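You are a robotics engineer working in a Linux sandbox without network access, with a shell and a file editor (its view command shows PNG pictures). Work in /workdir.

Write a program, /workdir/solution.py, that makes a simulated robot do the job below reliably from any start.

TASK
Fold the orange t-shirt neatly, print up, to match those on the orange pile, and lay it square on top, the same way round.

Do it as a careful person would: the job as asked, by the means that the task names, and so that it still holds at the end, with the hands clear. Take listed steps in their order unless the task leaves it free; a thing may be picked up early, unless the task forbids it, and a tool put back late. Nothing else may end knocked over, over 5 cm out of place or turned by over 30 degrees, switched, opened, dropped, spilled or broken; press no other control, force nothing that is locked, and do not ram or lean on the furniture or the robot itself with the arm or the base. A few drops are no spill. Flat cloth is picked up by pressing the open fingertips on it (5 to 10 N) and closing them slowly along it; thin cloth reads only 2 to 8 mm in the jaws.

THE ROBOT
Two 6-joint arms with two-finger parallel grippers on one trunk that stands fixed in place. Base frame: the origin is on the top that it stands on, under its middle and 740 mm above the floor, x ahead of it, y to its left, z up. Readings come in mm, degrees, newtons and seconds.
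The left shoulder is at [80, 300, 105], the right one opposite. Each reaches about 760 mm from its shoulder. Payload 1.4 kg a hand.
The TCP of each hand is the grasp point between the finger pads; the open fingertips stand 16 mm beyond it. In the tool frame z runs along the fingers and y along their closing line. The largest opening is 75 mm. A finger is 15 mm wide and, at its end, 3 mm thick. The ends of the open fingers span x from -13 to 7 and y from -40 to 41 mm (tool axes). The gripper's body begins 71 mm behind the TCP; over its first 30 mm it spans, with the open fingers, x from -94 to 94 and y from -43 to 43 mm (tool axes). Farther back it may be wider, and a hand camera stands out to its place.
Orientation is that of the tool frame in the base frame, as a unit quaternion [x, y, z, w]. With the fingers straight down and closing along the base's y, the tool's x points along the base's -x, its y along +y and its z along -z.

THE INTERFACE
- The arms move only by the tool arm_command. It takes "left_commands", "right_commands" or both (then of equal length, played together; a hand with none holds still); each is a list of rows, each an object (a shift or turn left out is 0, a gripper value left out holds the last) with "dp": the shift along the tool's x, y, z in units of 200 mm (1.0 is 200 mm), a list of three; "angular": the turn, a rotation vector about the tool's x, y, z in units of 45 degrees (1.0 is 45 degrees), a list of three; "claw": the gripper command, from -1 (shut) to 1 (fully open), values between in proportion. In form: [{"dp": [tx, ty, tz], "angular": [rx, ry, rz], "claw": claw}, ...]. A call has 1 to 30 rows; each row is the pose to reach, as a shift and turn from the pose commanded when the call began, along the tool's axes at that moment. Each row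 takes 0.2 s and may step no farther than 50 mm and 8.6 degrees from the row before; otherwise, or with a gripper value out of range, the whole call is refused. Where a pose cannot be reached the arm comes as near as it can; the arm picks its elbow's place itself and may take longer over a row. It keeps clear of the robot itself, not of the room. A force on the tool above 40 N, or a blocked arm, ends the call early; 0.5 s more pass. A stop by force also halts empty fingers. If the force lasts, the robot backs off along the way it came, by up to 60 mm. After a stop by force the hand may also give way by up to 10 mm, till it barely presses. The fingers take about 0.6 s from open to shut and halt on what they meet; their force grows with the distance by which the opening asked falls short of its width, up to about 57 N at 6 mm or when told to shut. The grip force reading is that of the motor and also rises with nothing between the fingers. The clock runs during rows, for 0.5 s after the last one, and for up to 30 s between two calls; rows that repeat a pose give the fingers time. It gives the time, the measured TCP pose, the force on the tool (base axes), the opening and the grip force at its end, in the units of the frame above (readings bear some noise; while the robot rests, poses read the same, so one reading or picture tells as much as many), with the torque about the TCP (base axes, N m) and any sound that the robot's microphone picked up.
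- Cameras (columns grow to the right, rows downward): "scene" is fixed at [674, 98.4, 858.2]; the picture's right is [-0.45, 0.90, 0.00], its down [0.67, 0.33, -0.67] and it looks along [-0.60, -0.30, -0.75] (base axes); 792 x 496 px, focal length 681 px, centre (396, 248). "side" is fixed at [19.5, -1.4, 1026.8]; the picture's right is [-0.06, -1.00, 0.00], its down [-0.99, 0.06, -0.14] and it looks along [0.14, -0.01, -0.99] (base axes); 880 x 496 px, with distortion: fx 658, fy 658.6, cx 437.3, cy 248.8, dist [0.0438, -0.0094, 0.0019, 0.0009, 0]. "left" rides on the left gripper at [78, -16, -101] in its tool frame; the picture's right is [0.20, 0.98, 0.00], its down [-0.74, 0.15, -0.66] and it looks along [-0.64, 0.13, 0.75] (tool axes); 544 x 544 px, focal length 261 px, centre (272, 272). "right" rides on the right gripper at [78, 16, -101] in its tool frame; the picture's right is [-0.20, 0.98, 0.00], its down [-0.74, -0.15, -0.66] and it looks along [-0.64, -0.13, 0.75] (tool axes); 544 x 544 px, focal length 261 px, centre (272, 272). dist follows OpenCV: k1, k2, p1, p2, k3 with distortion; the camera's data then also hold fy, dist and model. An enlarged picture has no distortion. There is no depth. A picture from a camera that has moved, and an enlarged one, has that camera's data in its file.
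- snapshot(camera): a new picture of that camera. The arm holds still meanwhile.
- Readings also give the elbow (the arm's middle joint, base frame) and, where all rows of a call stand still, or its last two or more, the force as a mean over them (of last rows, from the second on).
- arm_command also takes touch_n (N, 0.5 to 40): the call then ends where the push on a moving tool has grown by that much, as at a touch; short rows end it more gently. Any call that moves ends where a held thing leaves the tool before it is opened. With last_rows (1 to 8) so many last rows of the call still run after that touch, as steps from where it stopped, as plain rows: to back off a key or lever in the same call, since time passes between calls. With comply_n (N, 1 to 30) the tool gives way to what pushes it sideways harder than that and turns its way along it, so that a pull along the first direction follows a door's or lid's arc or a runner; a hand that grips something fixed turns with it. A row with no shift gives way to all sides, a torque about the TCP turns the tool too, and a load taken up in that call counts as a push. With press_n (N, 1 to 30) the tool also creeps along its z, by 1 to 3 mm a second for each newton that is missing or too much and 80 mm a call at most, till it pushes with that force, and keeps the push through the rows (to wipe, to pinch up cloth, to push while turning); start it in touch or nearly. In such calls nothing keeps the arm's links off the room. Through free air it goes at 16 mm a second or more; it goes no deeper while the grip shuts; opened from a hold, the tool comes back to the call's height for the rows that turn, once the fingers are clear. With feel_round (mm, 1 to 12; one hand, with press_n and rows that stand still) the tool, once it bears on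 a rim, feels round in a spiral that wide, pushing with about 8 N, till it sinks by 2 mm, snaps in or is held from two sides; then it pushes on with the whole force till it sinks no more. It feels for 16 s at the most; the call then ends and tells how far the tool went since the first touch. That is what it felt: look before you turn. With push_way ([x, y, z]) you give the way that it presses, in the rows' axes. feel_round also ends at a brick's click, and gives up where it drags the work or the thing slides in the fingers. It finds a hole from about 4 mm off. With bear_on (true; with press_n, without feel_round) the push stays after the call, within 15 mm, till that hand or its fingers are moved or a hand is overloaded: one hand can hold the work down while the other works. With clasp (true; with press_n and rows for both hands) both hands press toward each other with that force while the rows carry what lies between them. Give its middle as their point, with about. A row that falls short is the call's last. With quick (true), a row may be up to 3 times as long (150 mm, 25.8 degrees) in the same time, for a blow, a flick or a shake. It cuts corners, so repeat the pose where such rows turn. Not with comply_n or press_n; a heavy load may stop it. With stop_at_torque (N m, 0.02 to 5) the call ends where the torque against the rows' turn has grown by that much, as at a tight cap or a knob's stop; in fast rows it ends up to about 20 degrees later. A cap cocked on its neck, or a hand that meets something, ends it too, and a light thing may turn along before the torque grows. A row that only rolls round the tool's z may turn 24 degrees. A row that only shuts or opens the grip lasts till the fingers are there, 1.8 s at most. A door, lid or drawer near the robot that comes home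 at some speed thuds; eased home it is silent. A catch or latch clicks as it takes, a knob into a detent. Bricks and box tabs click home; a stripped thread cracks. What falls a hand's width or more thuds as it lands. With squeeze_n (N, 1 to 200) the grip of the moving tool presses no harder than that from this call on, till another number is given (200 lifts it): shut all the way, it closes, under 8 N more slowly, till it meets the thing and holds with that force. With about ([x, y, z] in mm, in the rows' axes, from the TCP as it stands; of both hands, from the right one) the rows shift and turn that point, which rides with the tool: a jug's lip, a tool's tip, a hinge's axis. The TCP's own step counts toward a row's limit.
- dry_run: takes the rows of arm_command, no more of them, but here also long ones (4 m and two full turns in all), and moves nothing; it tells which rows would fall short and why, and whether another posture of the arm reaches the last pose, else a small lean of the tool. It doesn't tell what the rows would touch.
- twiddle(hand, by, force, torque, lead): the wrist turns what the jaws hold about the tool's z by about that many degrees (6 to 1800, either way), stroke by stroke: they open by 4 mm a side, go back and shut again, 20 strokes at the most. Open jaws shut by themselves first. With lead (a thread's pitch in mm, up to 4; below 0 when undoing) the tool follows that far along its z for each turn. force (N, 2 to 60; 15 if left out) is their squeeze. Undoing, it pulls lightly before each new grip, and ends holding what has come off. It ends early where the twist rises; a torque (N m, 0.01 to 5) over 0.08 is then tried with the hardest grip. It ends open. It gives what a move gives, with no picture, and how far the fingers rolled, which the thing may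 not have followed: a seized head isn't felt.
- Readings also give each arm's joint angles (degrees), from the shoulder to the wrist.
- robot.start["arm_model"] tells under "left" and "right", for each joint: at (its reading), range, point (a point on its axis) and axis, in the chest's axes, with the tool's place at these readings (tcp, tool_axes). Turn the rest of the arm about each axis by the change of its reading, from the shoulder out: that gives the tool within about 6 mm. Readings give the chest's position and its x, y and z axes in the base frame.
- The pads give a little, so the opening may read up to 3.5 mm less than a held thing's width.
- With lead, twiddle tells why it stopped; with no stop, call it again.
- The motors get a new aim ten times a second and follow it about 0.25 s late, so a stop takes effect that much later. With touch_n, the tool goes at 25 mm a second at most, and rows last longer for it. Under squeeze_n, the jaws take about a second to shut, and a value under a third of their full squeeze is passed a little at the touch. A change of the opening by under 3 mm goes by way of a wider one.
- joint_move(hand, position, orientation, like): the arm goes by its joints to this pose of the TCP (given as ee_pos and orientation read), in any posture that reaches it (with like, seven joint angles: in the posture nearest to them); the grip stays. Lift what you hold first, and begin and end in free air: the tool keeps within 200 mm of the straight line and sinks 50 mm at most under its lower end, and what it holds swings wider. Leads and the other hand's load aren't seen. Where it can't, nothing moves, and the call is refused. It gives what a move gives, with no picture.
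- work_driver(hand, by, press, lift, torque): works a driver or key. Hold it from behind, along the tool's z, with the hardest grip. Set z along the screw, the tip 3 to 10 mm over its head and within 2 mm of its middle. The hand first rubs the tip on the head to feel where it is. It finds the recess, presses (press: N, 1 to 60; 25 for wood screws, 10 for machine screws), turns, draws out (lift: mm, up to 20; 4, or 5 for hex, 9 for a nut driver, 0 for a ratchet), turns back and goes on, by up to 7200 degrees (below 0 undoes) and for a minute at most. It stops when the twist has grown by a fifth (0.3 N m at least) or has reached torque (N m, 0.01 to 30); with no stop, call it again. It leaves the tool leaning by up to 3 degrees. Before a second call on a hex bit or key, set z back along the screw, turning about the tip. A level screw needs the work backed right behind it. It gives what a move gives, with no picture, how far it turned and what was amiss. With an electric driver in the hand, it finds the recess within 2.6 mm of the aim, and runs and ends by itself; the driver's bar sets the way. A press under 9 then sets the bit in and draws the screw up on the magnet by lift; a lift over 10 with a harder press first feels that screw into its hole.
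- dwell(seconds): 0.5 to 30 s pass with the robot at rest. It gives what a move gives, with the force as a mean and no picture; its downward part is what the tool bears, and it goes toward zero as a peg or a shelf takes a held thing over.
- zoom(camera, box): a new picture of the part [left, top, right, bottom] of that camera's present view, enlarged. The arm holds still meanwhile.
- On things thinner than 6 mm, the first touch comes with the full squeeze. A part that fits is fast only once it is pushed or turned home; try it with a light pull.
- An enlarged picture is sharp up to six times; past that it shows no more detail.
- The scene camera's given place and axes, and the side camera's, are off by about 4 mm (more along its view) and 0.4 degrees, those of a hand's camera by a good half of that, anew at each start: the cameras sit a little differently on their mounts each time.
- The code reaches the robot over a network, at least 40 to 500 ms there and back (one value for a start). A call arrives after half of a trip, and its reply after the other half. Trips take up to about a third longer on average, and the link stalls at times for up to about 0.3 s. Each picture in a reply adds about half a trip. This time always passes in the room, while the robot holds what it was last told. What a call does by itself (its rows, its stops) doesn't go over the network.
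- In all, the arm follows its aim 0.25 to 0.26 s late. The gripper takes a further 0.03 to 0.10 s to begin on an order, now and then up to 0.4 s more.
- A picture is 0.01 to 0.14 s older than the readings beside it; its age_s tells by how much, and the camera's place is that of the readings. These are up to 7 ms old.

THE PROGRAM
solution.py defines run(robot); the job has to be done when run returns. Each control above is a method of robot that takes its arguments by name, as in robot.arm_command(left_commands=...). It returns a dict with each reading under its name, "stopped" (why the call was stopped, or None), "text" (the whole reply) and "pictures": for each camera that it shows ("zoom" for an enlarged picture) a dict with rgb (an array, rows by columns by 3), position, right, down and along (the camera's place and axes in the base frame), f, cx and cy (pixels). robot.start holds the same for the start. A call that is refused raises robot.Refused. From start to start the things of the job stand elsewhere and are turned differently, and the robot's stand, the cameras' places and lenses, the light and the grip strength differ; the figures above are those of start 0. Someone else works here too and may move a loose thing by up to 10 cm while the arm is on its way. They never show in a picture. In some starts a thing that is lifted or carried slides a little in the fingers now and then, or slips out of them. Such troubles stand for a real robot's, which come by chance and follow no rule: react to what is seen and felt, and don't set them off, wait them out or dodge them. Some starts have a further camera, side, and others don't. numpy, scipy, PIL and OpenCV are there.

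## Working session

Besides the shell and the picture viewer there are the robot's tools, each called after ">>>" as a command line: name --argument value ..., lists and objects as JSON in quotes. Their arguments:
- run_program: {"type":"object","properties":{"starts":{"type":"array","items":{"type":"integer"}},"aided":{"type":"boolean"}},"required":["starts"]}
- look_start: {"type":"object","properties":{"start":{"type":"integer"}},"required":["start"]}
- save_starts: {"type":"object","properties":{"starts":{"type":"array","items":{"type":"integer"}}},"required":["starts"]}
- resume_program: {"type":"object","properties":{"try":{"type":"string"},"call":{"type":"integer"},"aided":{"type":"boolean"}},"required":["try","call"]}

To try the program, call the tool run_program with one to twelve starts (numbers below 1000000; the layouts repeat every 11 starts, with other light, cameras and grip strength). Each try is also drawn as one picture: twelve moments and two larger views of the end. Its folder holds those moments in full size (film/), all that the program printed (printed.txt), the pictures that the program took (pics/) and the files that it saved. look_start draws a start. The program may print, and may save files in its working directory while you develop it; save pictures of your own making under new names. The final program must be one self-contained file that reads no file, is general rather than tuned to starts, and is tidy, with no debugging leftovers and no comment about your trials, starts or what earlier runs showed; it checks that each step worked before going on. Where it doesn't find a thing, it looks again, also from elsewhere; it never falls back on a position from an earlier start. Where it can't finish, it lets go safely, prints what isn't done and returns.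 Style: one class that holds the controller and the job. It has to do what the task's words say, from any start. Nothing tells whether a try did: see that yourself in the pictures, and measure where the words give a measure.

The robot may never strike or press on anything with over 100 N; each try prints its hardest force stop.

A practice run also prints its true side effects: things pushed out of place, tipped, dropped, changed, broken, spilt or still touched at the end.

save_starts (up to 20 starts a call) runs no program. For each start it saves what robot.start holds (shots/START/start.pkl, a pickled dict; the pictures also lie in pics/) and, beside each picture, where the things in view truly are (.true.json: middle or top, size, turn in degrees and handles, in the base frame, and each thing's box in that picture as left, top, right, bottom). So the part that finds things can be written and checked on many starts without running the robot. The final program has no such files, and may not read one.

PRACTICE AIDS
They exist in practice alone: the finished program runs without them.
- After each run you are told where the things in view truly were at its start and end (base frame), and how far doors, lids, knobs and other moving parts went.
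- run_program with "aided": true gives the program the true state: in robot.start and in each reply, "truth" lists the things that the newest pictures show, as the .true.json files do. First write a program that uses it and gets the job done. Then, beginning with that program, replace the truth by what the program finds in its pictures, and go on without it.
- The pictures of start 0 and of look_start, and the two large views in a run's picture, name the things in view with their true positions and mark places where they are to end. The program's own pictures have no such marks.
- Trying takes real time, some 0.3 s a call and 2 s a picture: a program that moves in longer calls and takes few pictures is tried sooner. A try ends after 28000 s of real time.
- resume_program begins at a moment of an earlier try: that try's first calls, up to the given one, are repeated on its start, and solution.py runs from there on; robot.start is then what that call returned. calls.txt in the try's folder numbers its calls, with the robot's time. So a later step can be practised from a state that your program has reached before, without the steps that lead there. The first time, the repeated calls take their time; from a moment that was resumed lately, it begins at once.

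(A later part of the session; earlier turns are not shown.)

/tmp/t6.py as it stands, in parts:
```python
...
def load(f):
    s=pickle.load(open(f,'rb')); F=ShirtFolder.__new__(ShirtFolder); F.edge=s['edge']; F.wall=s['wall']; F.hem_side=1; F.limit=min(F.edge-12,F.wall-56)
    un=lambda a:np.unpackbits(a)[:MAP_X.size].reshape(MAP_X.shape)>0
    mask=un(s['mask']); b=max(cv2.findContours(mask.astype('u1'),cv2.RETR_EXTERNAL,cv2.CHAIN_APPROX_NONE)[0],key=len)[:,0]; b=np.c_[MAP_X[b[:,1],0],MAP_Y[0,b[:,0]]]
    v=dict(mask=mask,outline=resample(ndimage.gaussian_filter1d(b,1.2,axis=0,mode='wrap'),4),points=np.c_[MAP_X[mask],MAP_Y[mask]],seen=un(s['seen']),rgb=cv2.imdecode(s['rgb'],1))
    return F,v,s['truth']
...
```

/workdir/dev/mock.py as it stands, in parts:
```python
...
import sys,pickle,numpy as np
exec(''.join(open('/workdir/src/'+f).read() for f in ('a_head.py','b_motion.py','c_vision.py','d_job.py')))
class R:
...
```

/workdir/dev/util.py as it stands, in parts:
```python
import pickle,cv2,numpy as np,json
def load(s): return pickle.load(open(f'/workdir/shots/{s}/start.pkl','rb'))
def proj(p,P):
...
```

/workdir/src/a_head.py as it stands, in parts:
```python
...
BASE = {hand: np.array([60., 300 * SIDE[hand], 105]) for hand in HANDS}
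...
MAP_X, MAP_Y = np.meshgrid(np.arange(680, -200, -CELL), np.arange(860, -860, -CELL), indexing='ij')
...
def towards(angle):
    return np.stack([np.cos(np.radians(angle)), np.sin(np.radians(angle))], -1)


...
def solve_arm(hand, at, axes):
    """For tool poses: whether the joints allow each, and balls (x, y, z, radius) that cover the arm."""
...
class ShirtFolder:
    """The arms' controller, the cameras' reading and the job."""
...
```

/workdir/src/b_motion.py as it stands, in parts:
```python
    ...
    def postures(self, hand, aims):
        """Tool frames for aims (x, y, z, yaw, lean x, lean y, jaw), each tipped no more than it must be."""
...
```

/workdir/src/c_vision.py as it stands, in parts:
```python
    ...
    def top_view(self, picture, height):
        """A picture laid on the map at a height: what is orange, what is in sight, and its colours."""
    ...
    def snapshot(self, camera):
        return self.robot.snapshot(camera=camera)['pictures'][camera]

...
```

View /workdir/v/m.jpg

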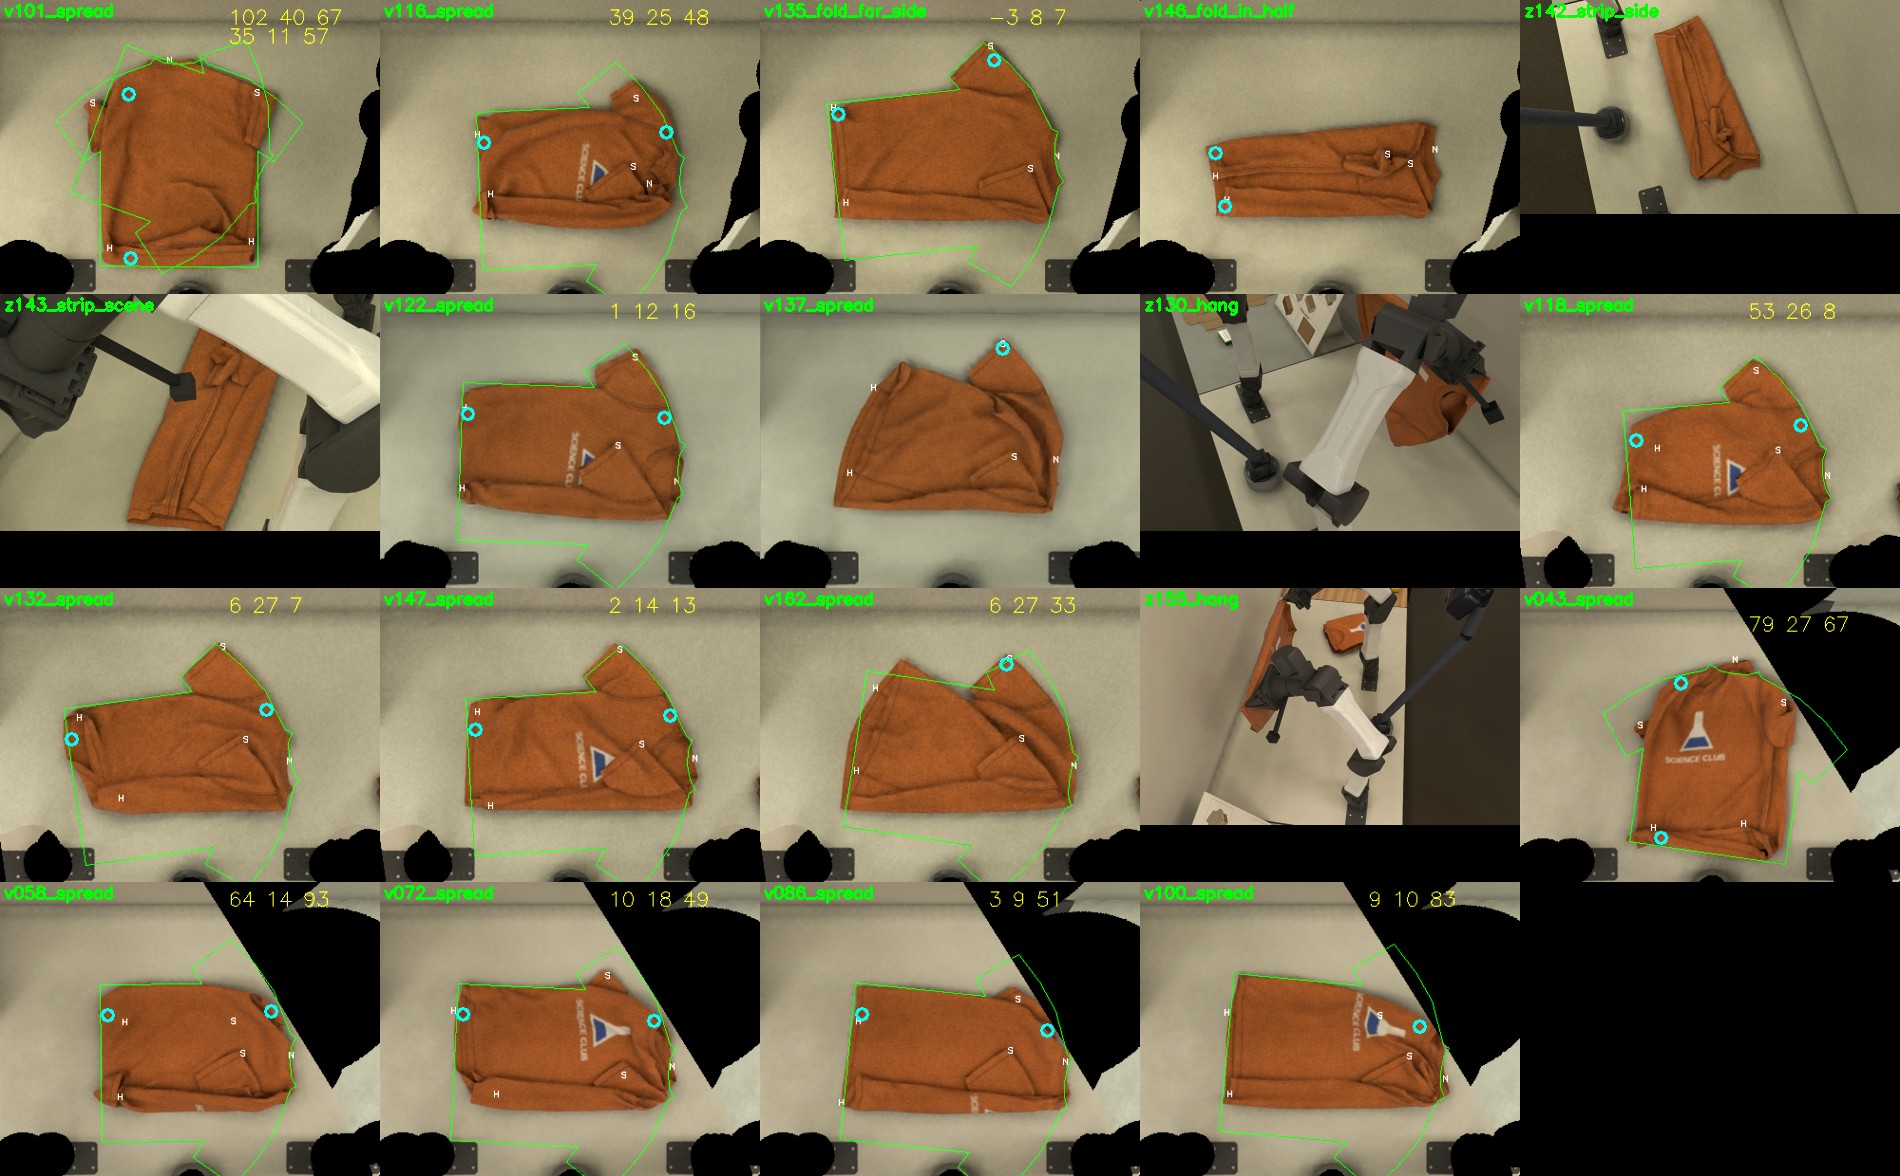

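```bash
cd /workdir && cat > /tmp/lay.py <<'E'
import sys,pickle,json,numpy as np,cv2
exec(''.join(open('/workdir/src/'+f).read() for f in ('a_head.py','b_motion.py','c_vision.py')))
class R: pass
out=[]
for L in range(11):
    acc=np.zeros(MAP_X.shape+(3,),'u1'); seen=np.zeros(MAP_X.shape,bool); T=None
    for s in range(L,40,11):
        r=R(); r.start=pickle.load(open(f'/workdir/shots/{s}/start.pkl','rb')); F=ShirtFolder(r)
        for c in F.cameras:
            o,v,rgb=F.top_view(r.start['pictures'][c],0); new=v&~seen; acc[new]=rgb[new]; seen|=v
            for t in json.load(open(f'/workdir/shots/{s}/pics/000_{c}.true.json'))['things']:
                if t['name'].startswith('folded') and t['centre'][2]>22: T=t
    im=np.clip(acc[...,::-1]*1.3,0,255).astype('u1').copy()
    px=lambda p:(int((860-p[1])/2),int((680-p[0])/2))
    if T:
        c=np.array(T['centre'][:2]);u=towards(T['yaw']+90);v=towards(T['yaw'])
        cv2.polylines(im,[np.array([px(c+a*122*u+b*107*v) for a,b in((1,1),(1,-1),(-1,-1),(-1,1))])],True,(0,255,0),1)
    cv2.putText(im,str(L),(10,30),0,1,(0,255,255),2); out.append(cv2.resize(im,None,fx=.7,fy=.7,interpolation=cv2.INTER_AREA))
out.append(0*out[0])
cv2.imwrite('/workdir/v/m.jpg',np.vstack([np.hstack(out[i:i+3]) for i in range(0,12,3)]))
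E
python3 /tmp/lay.py
cat > /tmp/el.py <<'E'
import numpy as np, cv2, sys
# batch 2-D heavy elastica, lengths in mm
def sim(paths,c,mu,L=273,n=35):
    K=len(paths); h=L/n; g=9810.; B=g*np.asarray(c)[:,None,None]**3; k=4e7/ h; dt=6e-5
    X=np.zeros((K,n+1,2)); X[:,:,1]=np.array([p[0][1] for p in paths])[:,None]-np.arange(n+1)*h; X[:,:,0]=np.array([p[0][0] for p in paths])[:,None]; V=0*X
    T=3.; steps=int(T/dt); tt=np.linspace(0,1,steps); H=[]
    for p in paths:
        p=np.array(p,float); s=np.r_[0,np.cumsum(np.linalg.norm(np.diff(p,axis=0),axis=1))]; q=np.clip(tt*1.1,0,1)*s[-1]; H.append(np.c_[np.interp(q,s,p[:,0]),np.interp(q,s,p[:,1])])
    H=np.array(H); snaps=[]
    for i in range(steps):
        d=np.diff(X,axis=1); l=np.linalg.norm(d,axis=2,keepdims=True); f=k*(l-h)*d/l
        F=np.zeros_like(X); F[:,:-1]+=f; F[:,1:]-=f
        m=B*(d[:,1:]/l[:,1:]-d[:,:-1]/l[:,:-1])/h**2; F[:,:-2]-=m; F[:,1:-1]+=2*m; F[:,2:]-=m
        V+=dt*(F/h-[0,g]-6*V); 
        floor=np.zeros(n+1); floor[:n-12]=0
        low=(X[...,1]+dt*V[...,1])<0; dv=np.where(low,-V[...,1]-X[...,1]/dt,0); V[...,1]+=dv; V[...,0]-=np.clip(V[...,0],-np.asarray(mu)[:,None]*np.abs(dv),np.asarray(mu)[:,None]*np.abs(dv))
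        X+=dt*V; X[:,0]=H[:,i]; V[:,0]=0
        if i%(steps//12)==0: snaps.append(X.copy())
    return snaps+[X]
P=[];C=[];M=[];lab=[]
for c in (13,20):
  for mu in (.35,.7):
    for (xr,zr) in ((0,215),(20,200),(30,180),(30,150)):
        P.append([(xr+70,280),(xr,zr+0),(xr+0,zr-15),(205,25)]); C.append(c); M.append(mu); lab.append(f'c{c} mu{mu} r{xr},{zr}')
S=sim(P,C,M); ims=[]
for j in range(len(P)):
    im=np.full((300,320,3),255,'u1')
    for q,s in enumerate(S): cv2.polylines(im,[np.int32(np.c_[s[j,:,0]+60,290-s[j,:,1]])],False,(0,0,255) if q==len(S)-1 else (160,160,160),1)
    cv2.putText(im,lab[j]+' fold %.0f end %.0f'%(S[-1][j,:,0].min(),S[-1][j,-1,0]),(2,12),0,.42,(0,0,0),1); ims.append(im)
cv2.imwrite('/workdir/v/m1.jpg',np.vstack([np.hstack(ims[i:i+4]) for i in range(0,16,4)]))
E
time python3 /tmp/el.py
```

```text
real	0m5.167s
user	0m5.182s
sys	0m0.036s
```

View /workdir/v/m.jpg

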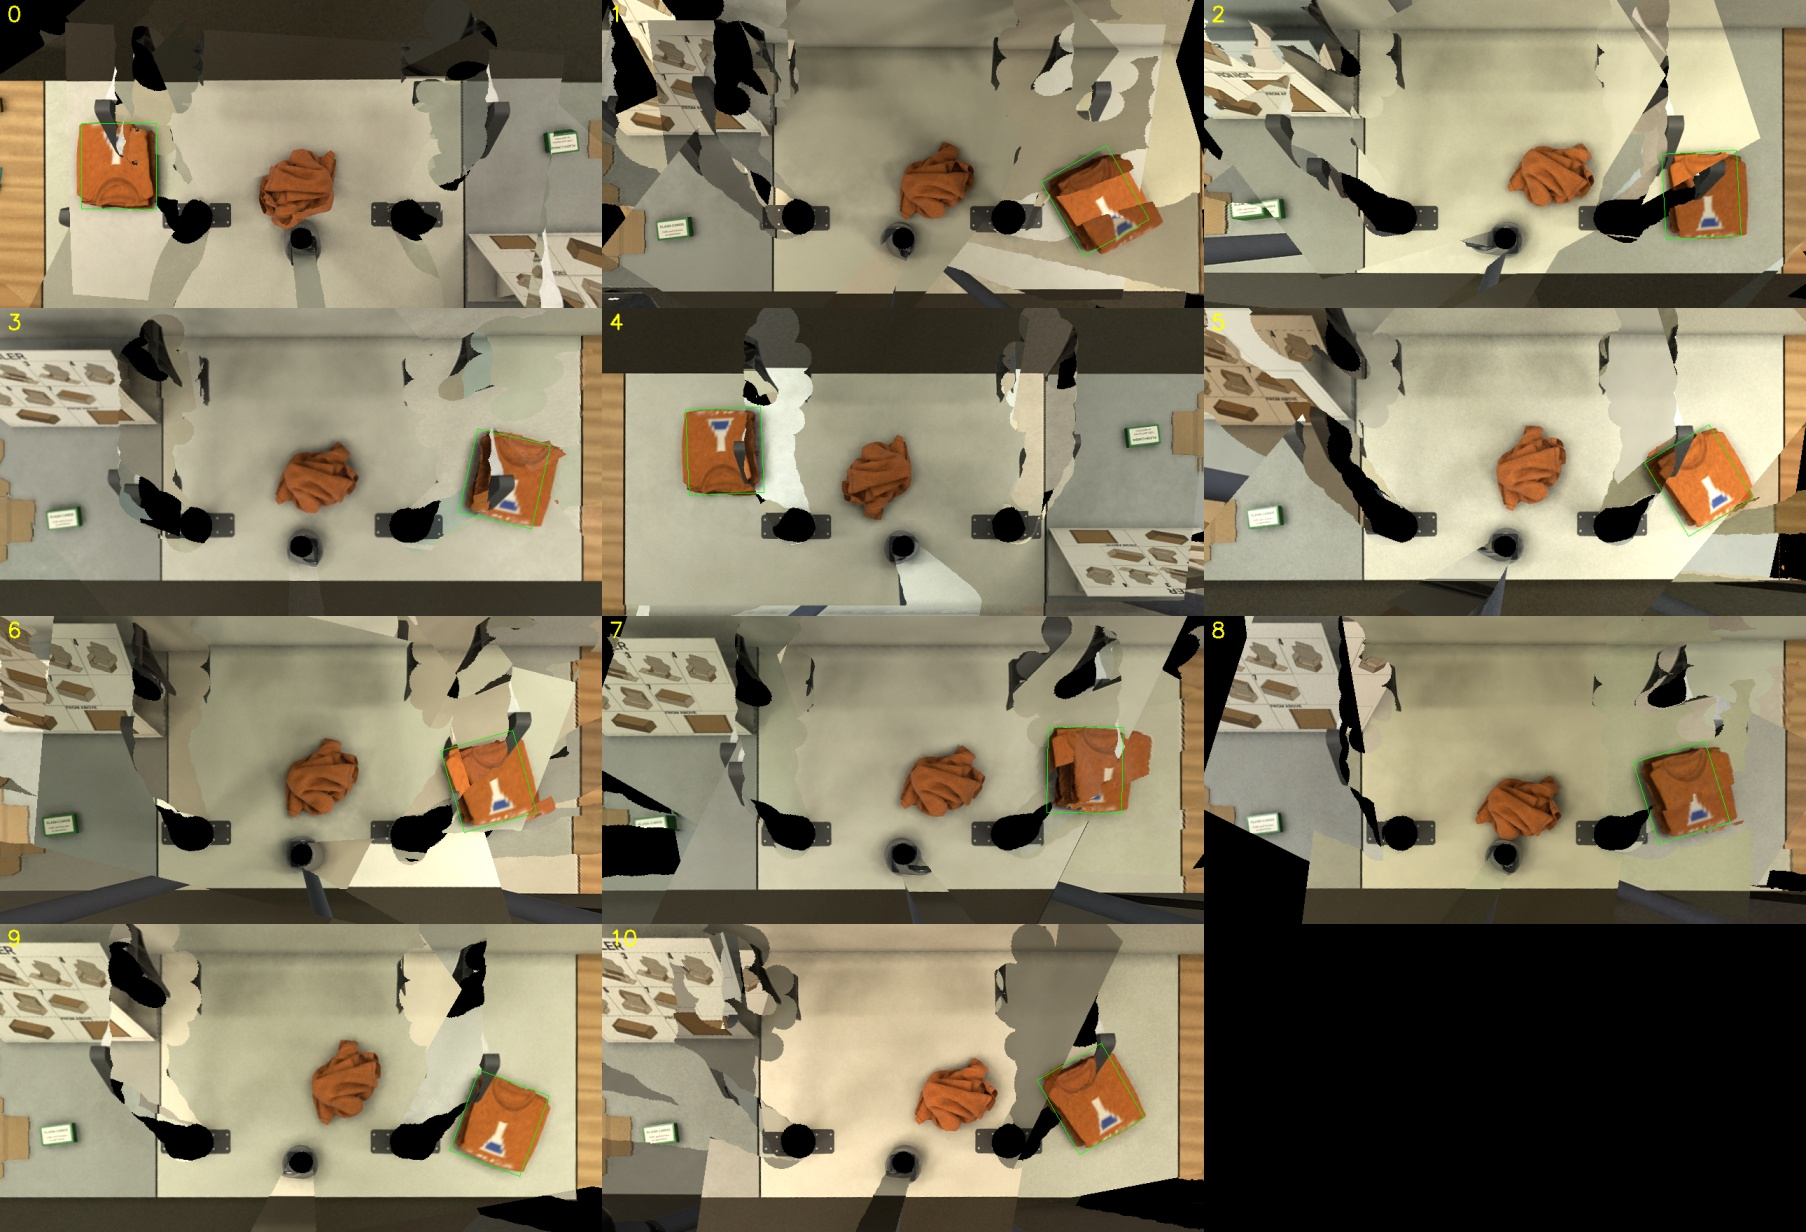

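View /workdir/v/m1.jpg

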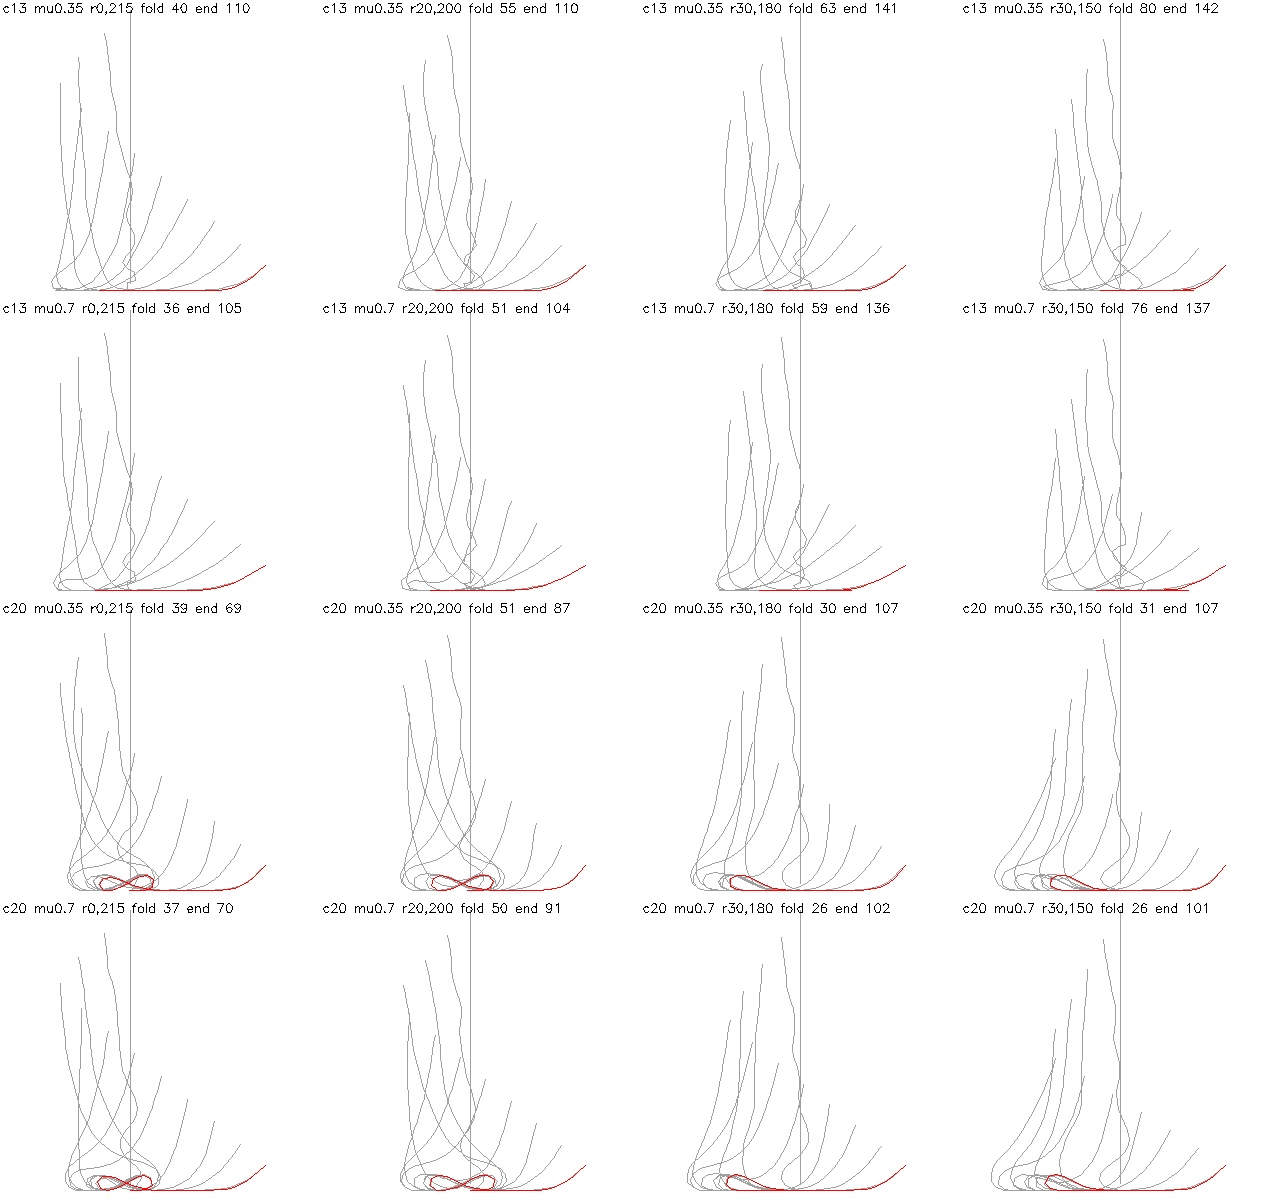

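```bash
cd /workdir && grep -B3 "near the robot" runs/012_start11/log.txt | cut -c1-200 | head -8; grep -B4 "fell short" runs/012_start17/log.txt | cut -c1-420; cat > /tmp/t7.py <<'E'
import sys; sys.path.insert(0,'/workdir/dev')
from mock import *
r=R(pickle.load(open('/workdir/shots/0/start.pkl','rb'))); F=ShirtFolder(r)
np.set_printoptions(precision=0,suppress=True,linewidth=200)
for hand,p,yaw in (('right',(120.5,-198),90),('right',(120.5,-234),90),('right',(120.5,-229),90),('right',(120.5,-201),-44),('left',(216,245),0),('left',(100,160),0)):
  for z in (32,50,70,88,200):
    try: A=F.postures(hand,np.array([[*p,z,yaw,0,0,0.]]))
    except RuntimeError: print(hand,p,z,'none'); continue
    b=solve_arm(hand,np.array([[*p,z]]),A)[1][0]
    D=cdist(b[:5,:3],b[11:,:3])-b[:5,3:]-b[11:,3]
    print(hand,p,z,'fingers',A[0][:,2]*100,'foot',(np.hypot(*(b[-8:,:2]-BASE[hand][:2]).T)-b[-8:,3]),'upper gap',D.min(0),'elbow',b[4,:3])
print(r.start['arm_model']['left'])
E
python3 /tmp/t7.py; for s in 11 12 13 14 15 16 17 18 19 20 21 22; do grep -A3 "^   span" runs/012_start$s/log.txt | grep -E "span|T \[" | tr '\n' ' ' | sed 's/   span/\nspan/g' | cut -c1-130; done | awk '$2<400'
```

```text
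#102 hang_up/hang_up 4 t=223/1541 l[372, 187, 441] F[-3, -2, -5] w6.5 r[372, -189, 440] F[-2, 1, -6] w3.5 
   span 387.7
#104 spread/turn_over 24 t=229/1583 l[177, 182, 35] F[2, -3, 3] w4.0 r[129, -178, 30] F[2, 1, 0] w3.5 
#105 turn_over/release 5 t=231/1596 l[174, 187, 34] F[0, 0, 0] w44.5 r[122, -188, 34] F[0, 0, 0] w45.2 ["stopped in row 5 (right hand): the arm was blocked (arm near the robot's body); the commanded p
TROUBLE a move ended early (stopped in row 5 (right hand): the arm was blocked (arm near the robot's body); the commanded pose is now the measured one)
#56 better_grip/release 5 t=138/928 r[210, -258, 98] F[0, 0, -1] w44.6 
#58 release/travel 2 t=139/939 r[244, -256, 151] F[-2, 0, -1] w44.6 
#60 hover/travel 10 t=142/959 r[342, 133, 82] F[0, 0, 2] w44.6 
#61 pinch/pinch 16 t=144/967 r[345, 135, 67] F[0, 0, 2] w44.6 ['right hand out of reach, approached as far as the arm can: row 1 (row 1: the arm would meet the other arm; short by 28.0 mm and 0.0 degrees)']
TROUBLE a move ended early (it fell short)
right (120.5, -198) 32 fingers [-17. -29. -94.] foot [198. 180. 141. 116. 116.  64. 119. 101.] upper gap [115. 187. 114.  93. 137. 120.  81.  55.  59.   8.  68.  67.] elbow [  66. -286.  369.]
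right (120.5, -198) 50 fingers [-17. -29. -94.] foot [198. 180. 141. 116. 116.  64. 119. 101.] upper gap [119. 188. 118.  95. 136. 119.  80.  54.  58.   8.  62.  56.] elbow [  63. -294.  369.]
right (120.5, -198) 70 fingers [-17. -29. -94.] foot [198. 180. 141. 116. 116.  64. 119. 101.] upper gap [124. 191. 123.  99. 137. 120.  81.  57.  60.  12.  58.  47.] elbow [  59. -302.  368.]
right (120.5, -198) 88 fingers [-17. -29. -94.] foot [198. 180. 141. 116. 116.  64. 119. 101.] upper gap [128. 194. 127. 100. 139. 124.  84.  63.  64.  20.  57.  42.] elbow [  57. -307.  368.]
right (120.5, -198) 200 none
right (120.5, -234) 32 fingers [-31. -33. -89.] foot [172. 152. 121.  90. 104.  65.  91.  71.] upper gap [100. 167.  99.  71. 114.  91.  63.  29.  48.  10.  45.  45.] elbow [  70. -285.  369.]
right (120.5, -234) 50 fingers [-31. -33. -89.] foot [172. 152. 121.  90. 104.  65.  91.  71.] upper gap [103. 170. 102.  73. 111.  90.  60.  29.  47.  10.  36.  32.] elbow [  64. -294.  369.]
right (120.5, -234) 70 fingers [-31. -33. -89.] foot [172. 152. 121.  90. 104.  65.  91.  71.] upper gap [108. 172. 107.  77. 110.  92.  60.  32.  49.  15.  31.  20.] elbow [  59. -302.  368.]
right (120.5, -234) 88 fingers [-31. -33. -89.] foot [172. 152. 121.  90. 104.  65.  91.  71.] upper gap [113. 174. 112.  78. 112.  95.  63.  38.  53.  23.  29.  13.] elbow [  55. -308.  367.]
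right (120.5, -234) 200 none
right (120.5, -229) 32 fingers [-29. -35. -89.] foot [177. 157. 125.  95. 107.  65.  95.  75.] upper gap [103. 172. 102.  75. 118.  96.  66.  33.  50.  10.  48.  47.] elbow [  72. -281.  369.]
right (120.5, -229) 50 fingers [-29. -35. -89.] foot [177. 157. 125.  95. 107.  65.  95.  75.] upper gap [106. 173. 105.  77. 115.  95.  63.  33.  49.  10.  40.  35.] elbow [  66. -290.  369.]
right (120.5, -229) 70 fingers [-29. -35. -89.] foot [177. 157. 125.  95. 107.  65.  95.  75.] upper gap [111. 175. 110.  81. 115.  96.  64.  37.  51.  14.  35.  24.] elbow [  61. -298.  369.]
right (120.5, -229) 88 fingers [-29. -35. -89.] foot [177. 157. 125.  95. 107.  65.  95.  75.] upper gap [116. 177. 115.  81. 116.  99.  67.  41.  55.  22.  33.  17.] elbow [  57. -304.  368.]
right (120.5, -229) 200 none
right (120.5, -201) 32 fingers [   0.    0. -100.] foot [ 77. 128.  65. 120. 104. 147.  96.  97.] upper gap [ 56. 117.  55.  22.  17.  66.   5.  59.  52.  95.  46.  64.] elbow [ -47. -379.  320.]
right (120.5, -201) 50 fingers [   0.    0. -100.] foot [ 77. 128.  65. 120. 104. 147.  96.  97.] upper gap [ 69. 126.  68.  29.  20.  68.   5.  59.  59.  99.  40.  54.] elbow [ -49. -381.  318.]
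right (120.5, -201) 70 fingers [   0.    0. -100.] foot [ 77. 128.  65. 120. 104. 147.  96.  97.] upper gap [ 78. 137.  77.  40.  28.  74.  10.  63.  69. 106.  35.  45.] elbow [ -50. -382.  317.]
right (120.5, -201) 88 fingers [   0.    0. -100.] foot [ 77. 128.  65. 120. 104. 147.  96.  97.] upper gap [ 88. 149.  87.  51.  38.  81.  19.  68.  80. 114.  35.  39.] elbow [ -50. -382.  317.]
right (120.5, -201) 200 none
left (216, 245) 32 fingers [   0.    0. -100.] foot [223. 211. 164. 146. 122.  84. 159. 150.] upper gap [124. 199. 123. 112. 162. 149. 102.  85.  66.  29. 104. 108.] elbow [ 34. 307. 365.]
left (216, 245) 50 fingers [   0.    0. -100.] foot [223. 211. 164. 146. 122.  84. 159. 150.] upper gap [129. 203. 128. 116. 163. 150. 102.  85.  72.  36. 100. 100.] elbow [ 27. 309. 364.]
left (216, 245) 70 fingers [   0.    0. -100.] foot [223. 211. 164. 146. 122.  84. 159. 150.] upper gap [136. 208. 135. 122. 166. 154. 105.  87.  75.  37.  97.  94.] elbow [ 22. 310. 362.]
left (216, 245) 88 fingers [   0.    0. -100.] foot [223. 211. 164. 146. 122.  84. 159. 150.] upper gap [143. 214. 142. 126. 170. 158. 109.  92.  79.  40.  97.  90.] elbow [ 19. 311. 362.]
left (216, 245) 200 fingers [ 22.  -8. -97.] foot [203. 191. 148. 131.  97.  65. 153. 151.] upper gap [163. 238. 162. 152. 201. 188. 139. 123. 104.  63. 127. 115.] elbow [-21. 321. 348.]
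left (100, 160) 32 fingers [   0.    0. -100.] foot [182. 139. 153. 101. 121. 141. 131. 128.] upper gap [ 93. 160.  92.  69. 120.  77.  92.  39.  66.  88.  78.  89.] elbow [ 21. 365. 351.]
left (100, 160) 50 fingers [   0.    0. -100.] foot [182. 139. 153. 101. 121. 141. 131. 128.] upper gap [ 99. 168.  98.  74. 121.  79.  92.  39.  73.  93.  73.  81.] elbow [ 18. 370. 349.]
left (100, 160) 70 fingers [   0.    0. -100.] foot [182. 139. 153. 101. 121. 141. 131. 128.] upper gap [107. 178. 106.  81. 125.  84.  95.  43.  82. 100.  70.  73.] elbow [ 16. 374. 347.]
left (100, 160) 88 fingers [   0.    0. -100.] foot [182. 139. 153. 101. 121. 141. 131. 128.] upper gap [115. 184. 114.  90. 130.  91.  99.  49.  89. 106.  70.  69.] elbow [ 15. 376. 346.]
left (100, 160) 200 fingers [ 10. -34. -93.] foot [152. 115. 128.  79.  83. 111. 122. 130.] upper gap [148. 219. 147. 129. 172. 131. 140.  90. 119. 126. 110.  98.] elbow [-30. 410. 313.]
{'at': [0.64, 24.76, 0.0, 76.13, 79.15, 89.46, 0.78], 'range': [[-148.0, 173.0], [-88.0, 118.0], [0.0, 0.0], [2.0, 175.0], [-88.0, 88.0], [2.0, 178.0], [-118.0, 118.0]], 'point': [[60.0, 300.0, -40.9], [80.0, 299.7, 0.0], [80.0, 299.7, 0.0], [190.6, 298.5, 239.8], [442.5, 295.7, 252.4], [481.9, 295.3, 178.3], [442.4, 295.4, 143.1]], 'axis': [[0.0, 0.0, -1.0], [0.0113, 0.9999, 0.0], [0.0, 0.0, 0.0], [0.0113, 0.9999, 0.0], [0.0113, 0.9999, 0.0], [0.9999, -0.0113, -0.0008], [0.0009, 0.0094, 1.0]], 'slides': [False, False, False, False, False, False, False], 'tcp': [398.3, 294.0, 12.1], 'tool_axes': [[-1.0, -0.0023, 0.0009], [-0.0023, 1.0, -0.0094], [-0.0009, -0.0094, -1.0]]}

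span 331.0 
span 394.0 
span 387.7 



span 349.7 
span 349.5 

span 356.8 

span 286.2 
span 340.2 
span 396.0 


span 281.0 

span 323.0 

span 320.7 
span 387.6 
span 399.1 

span 352.8 
span 354.8 
span 399.8 

span 349.9 
span 397.0 
```

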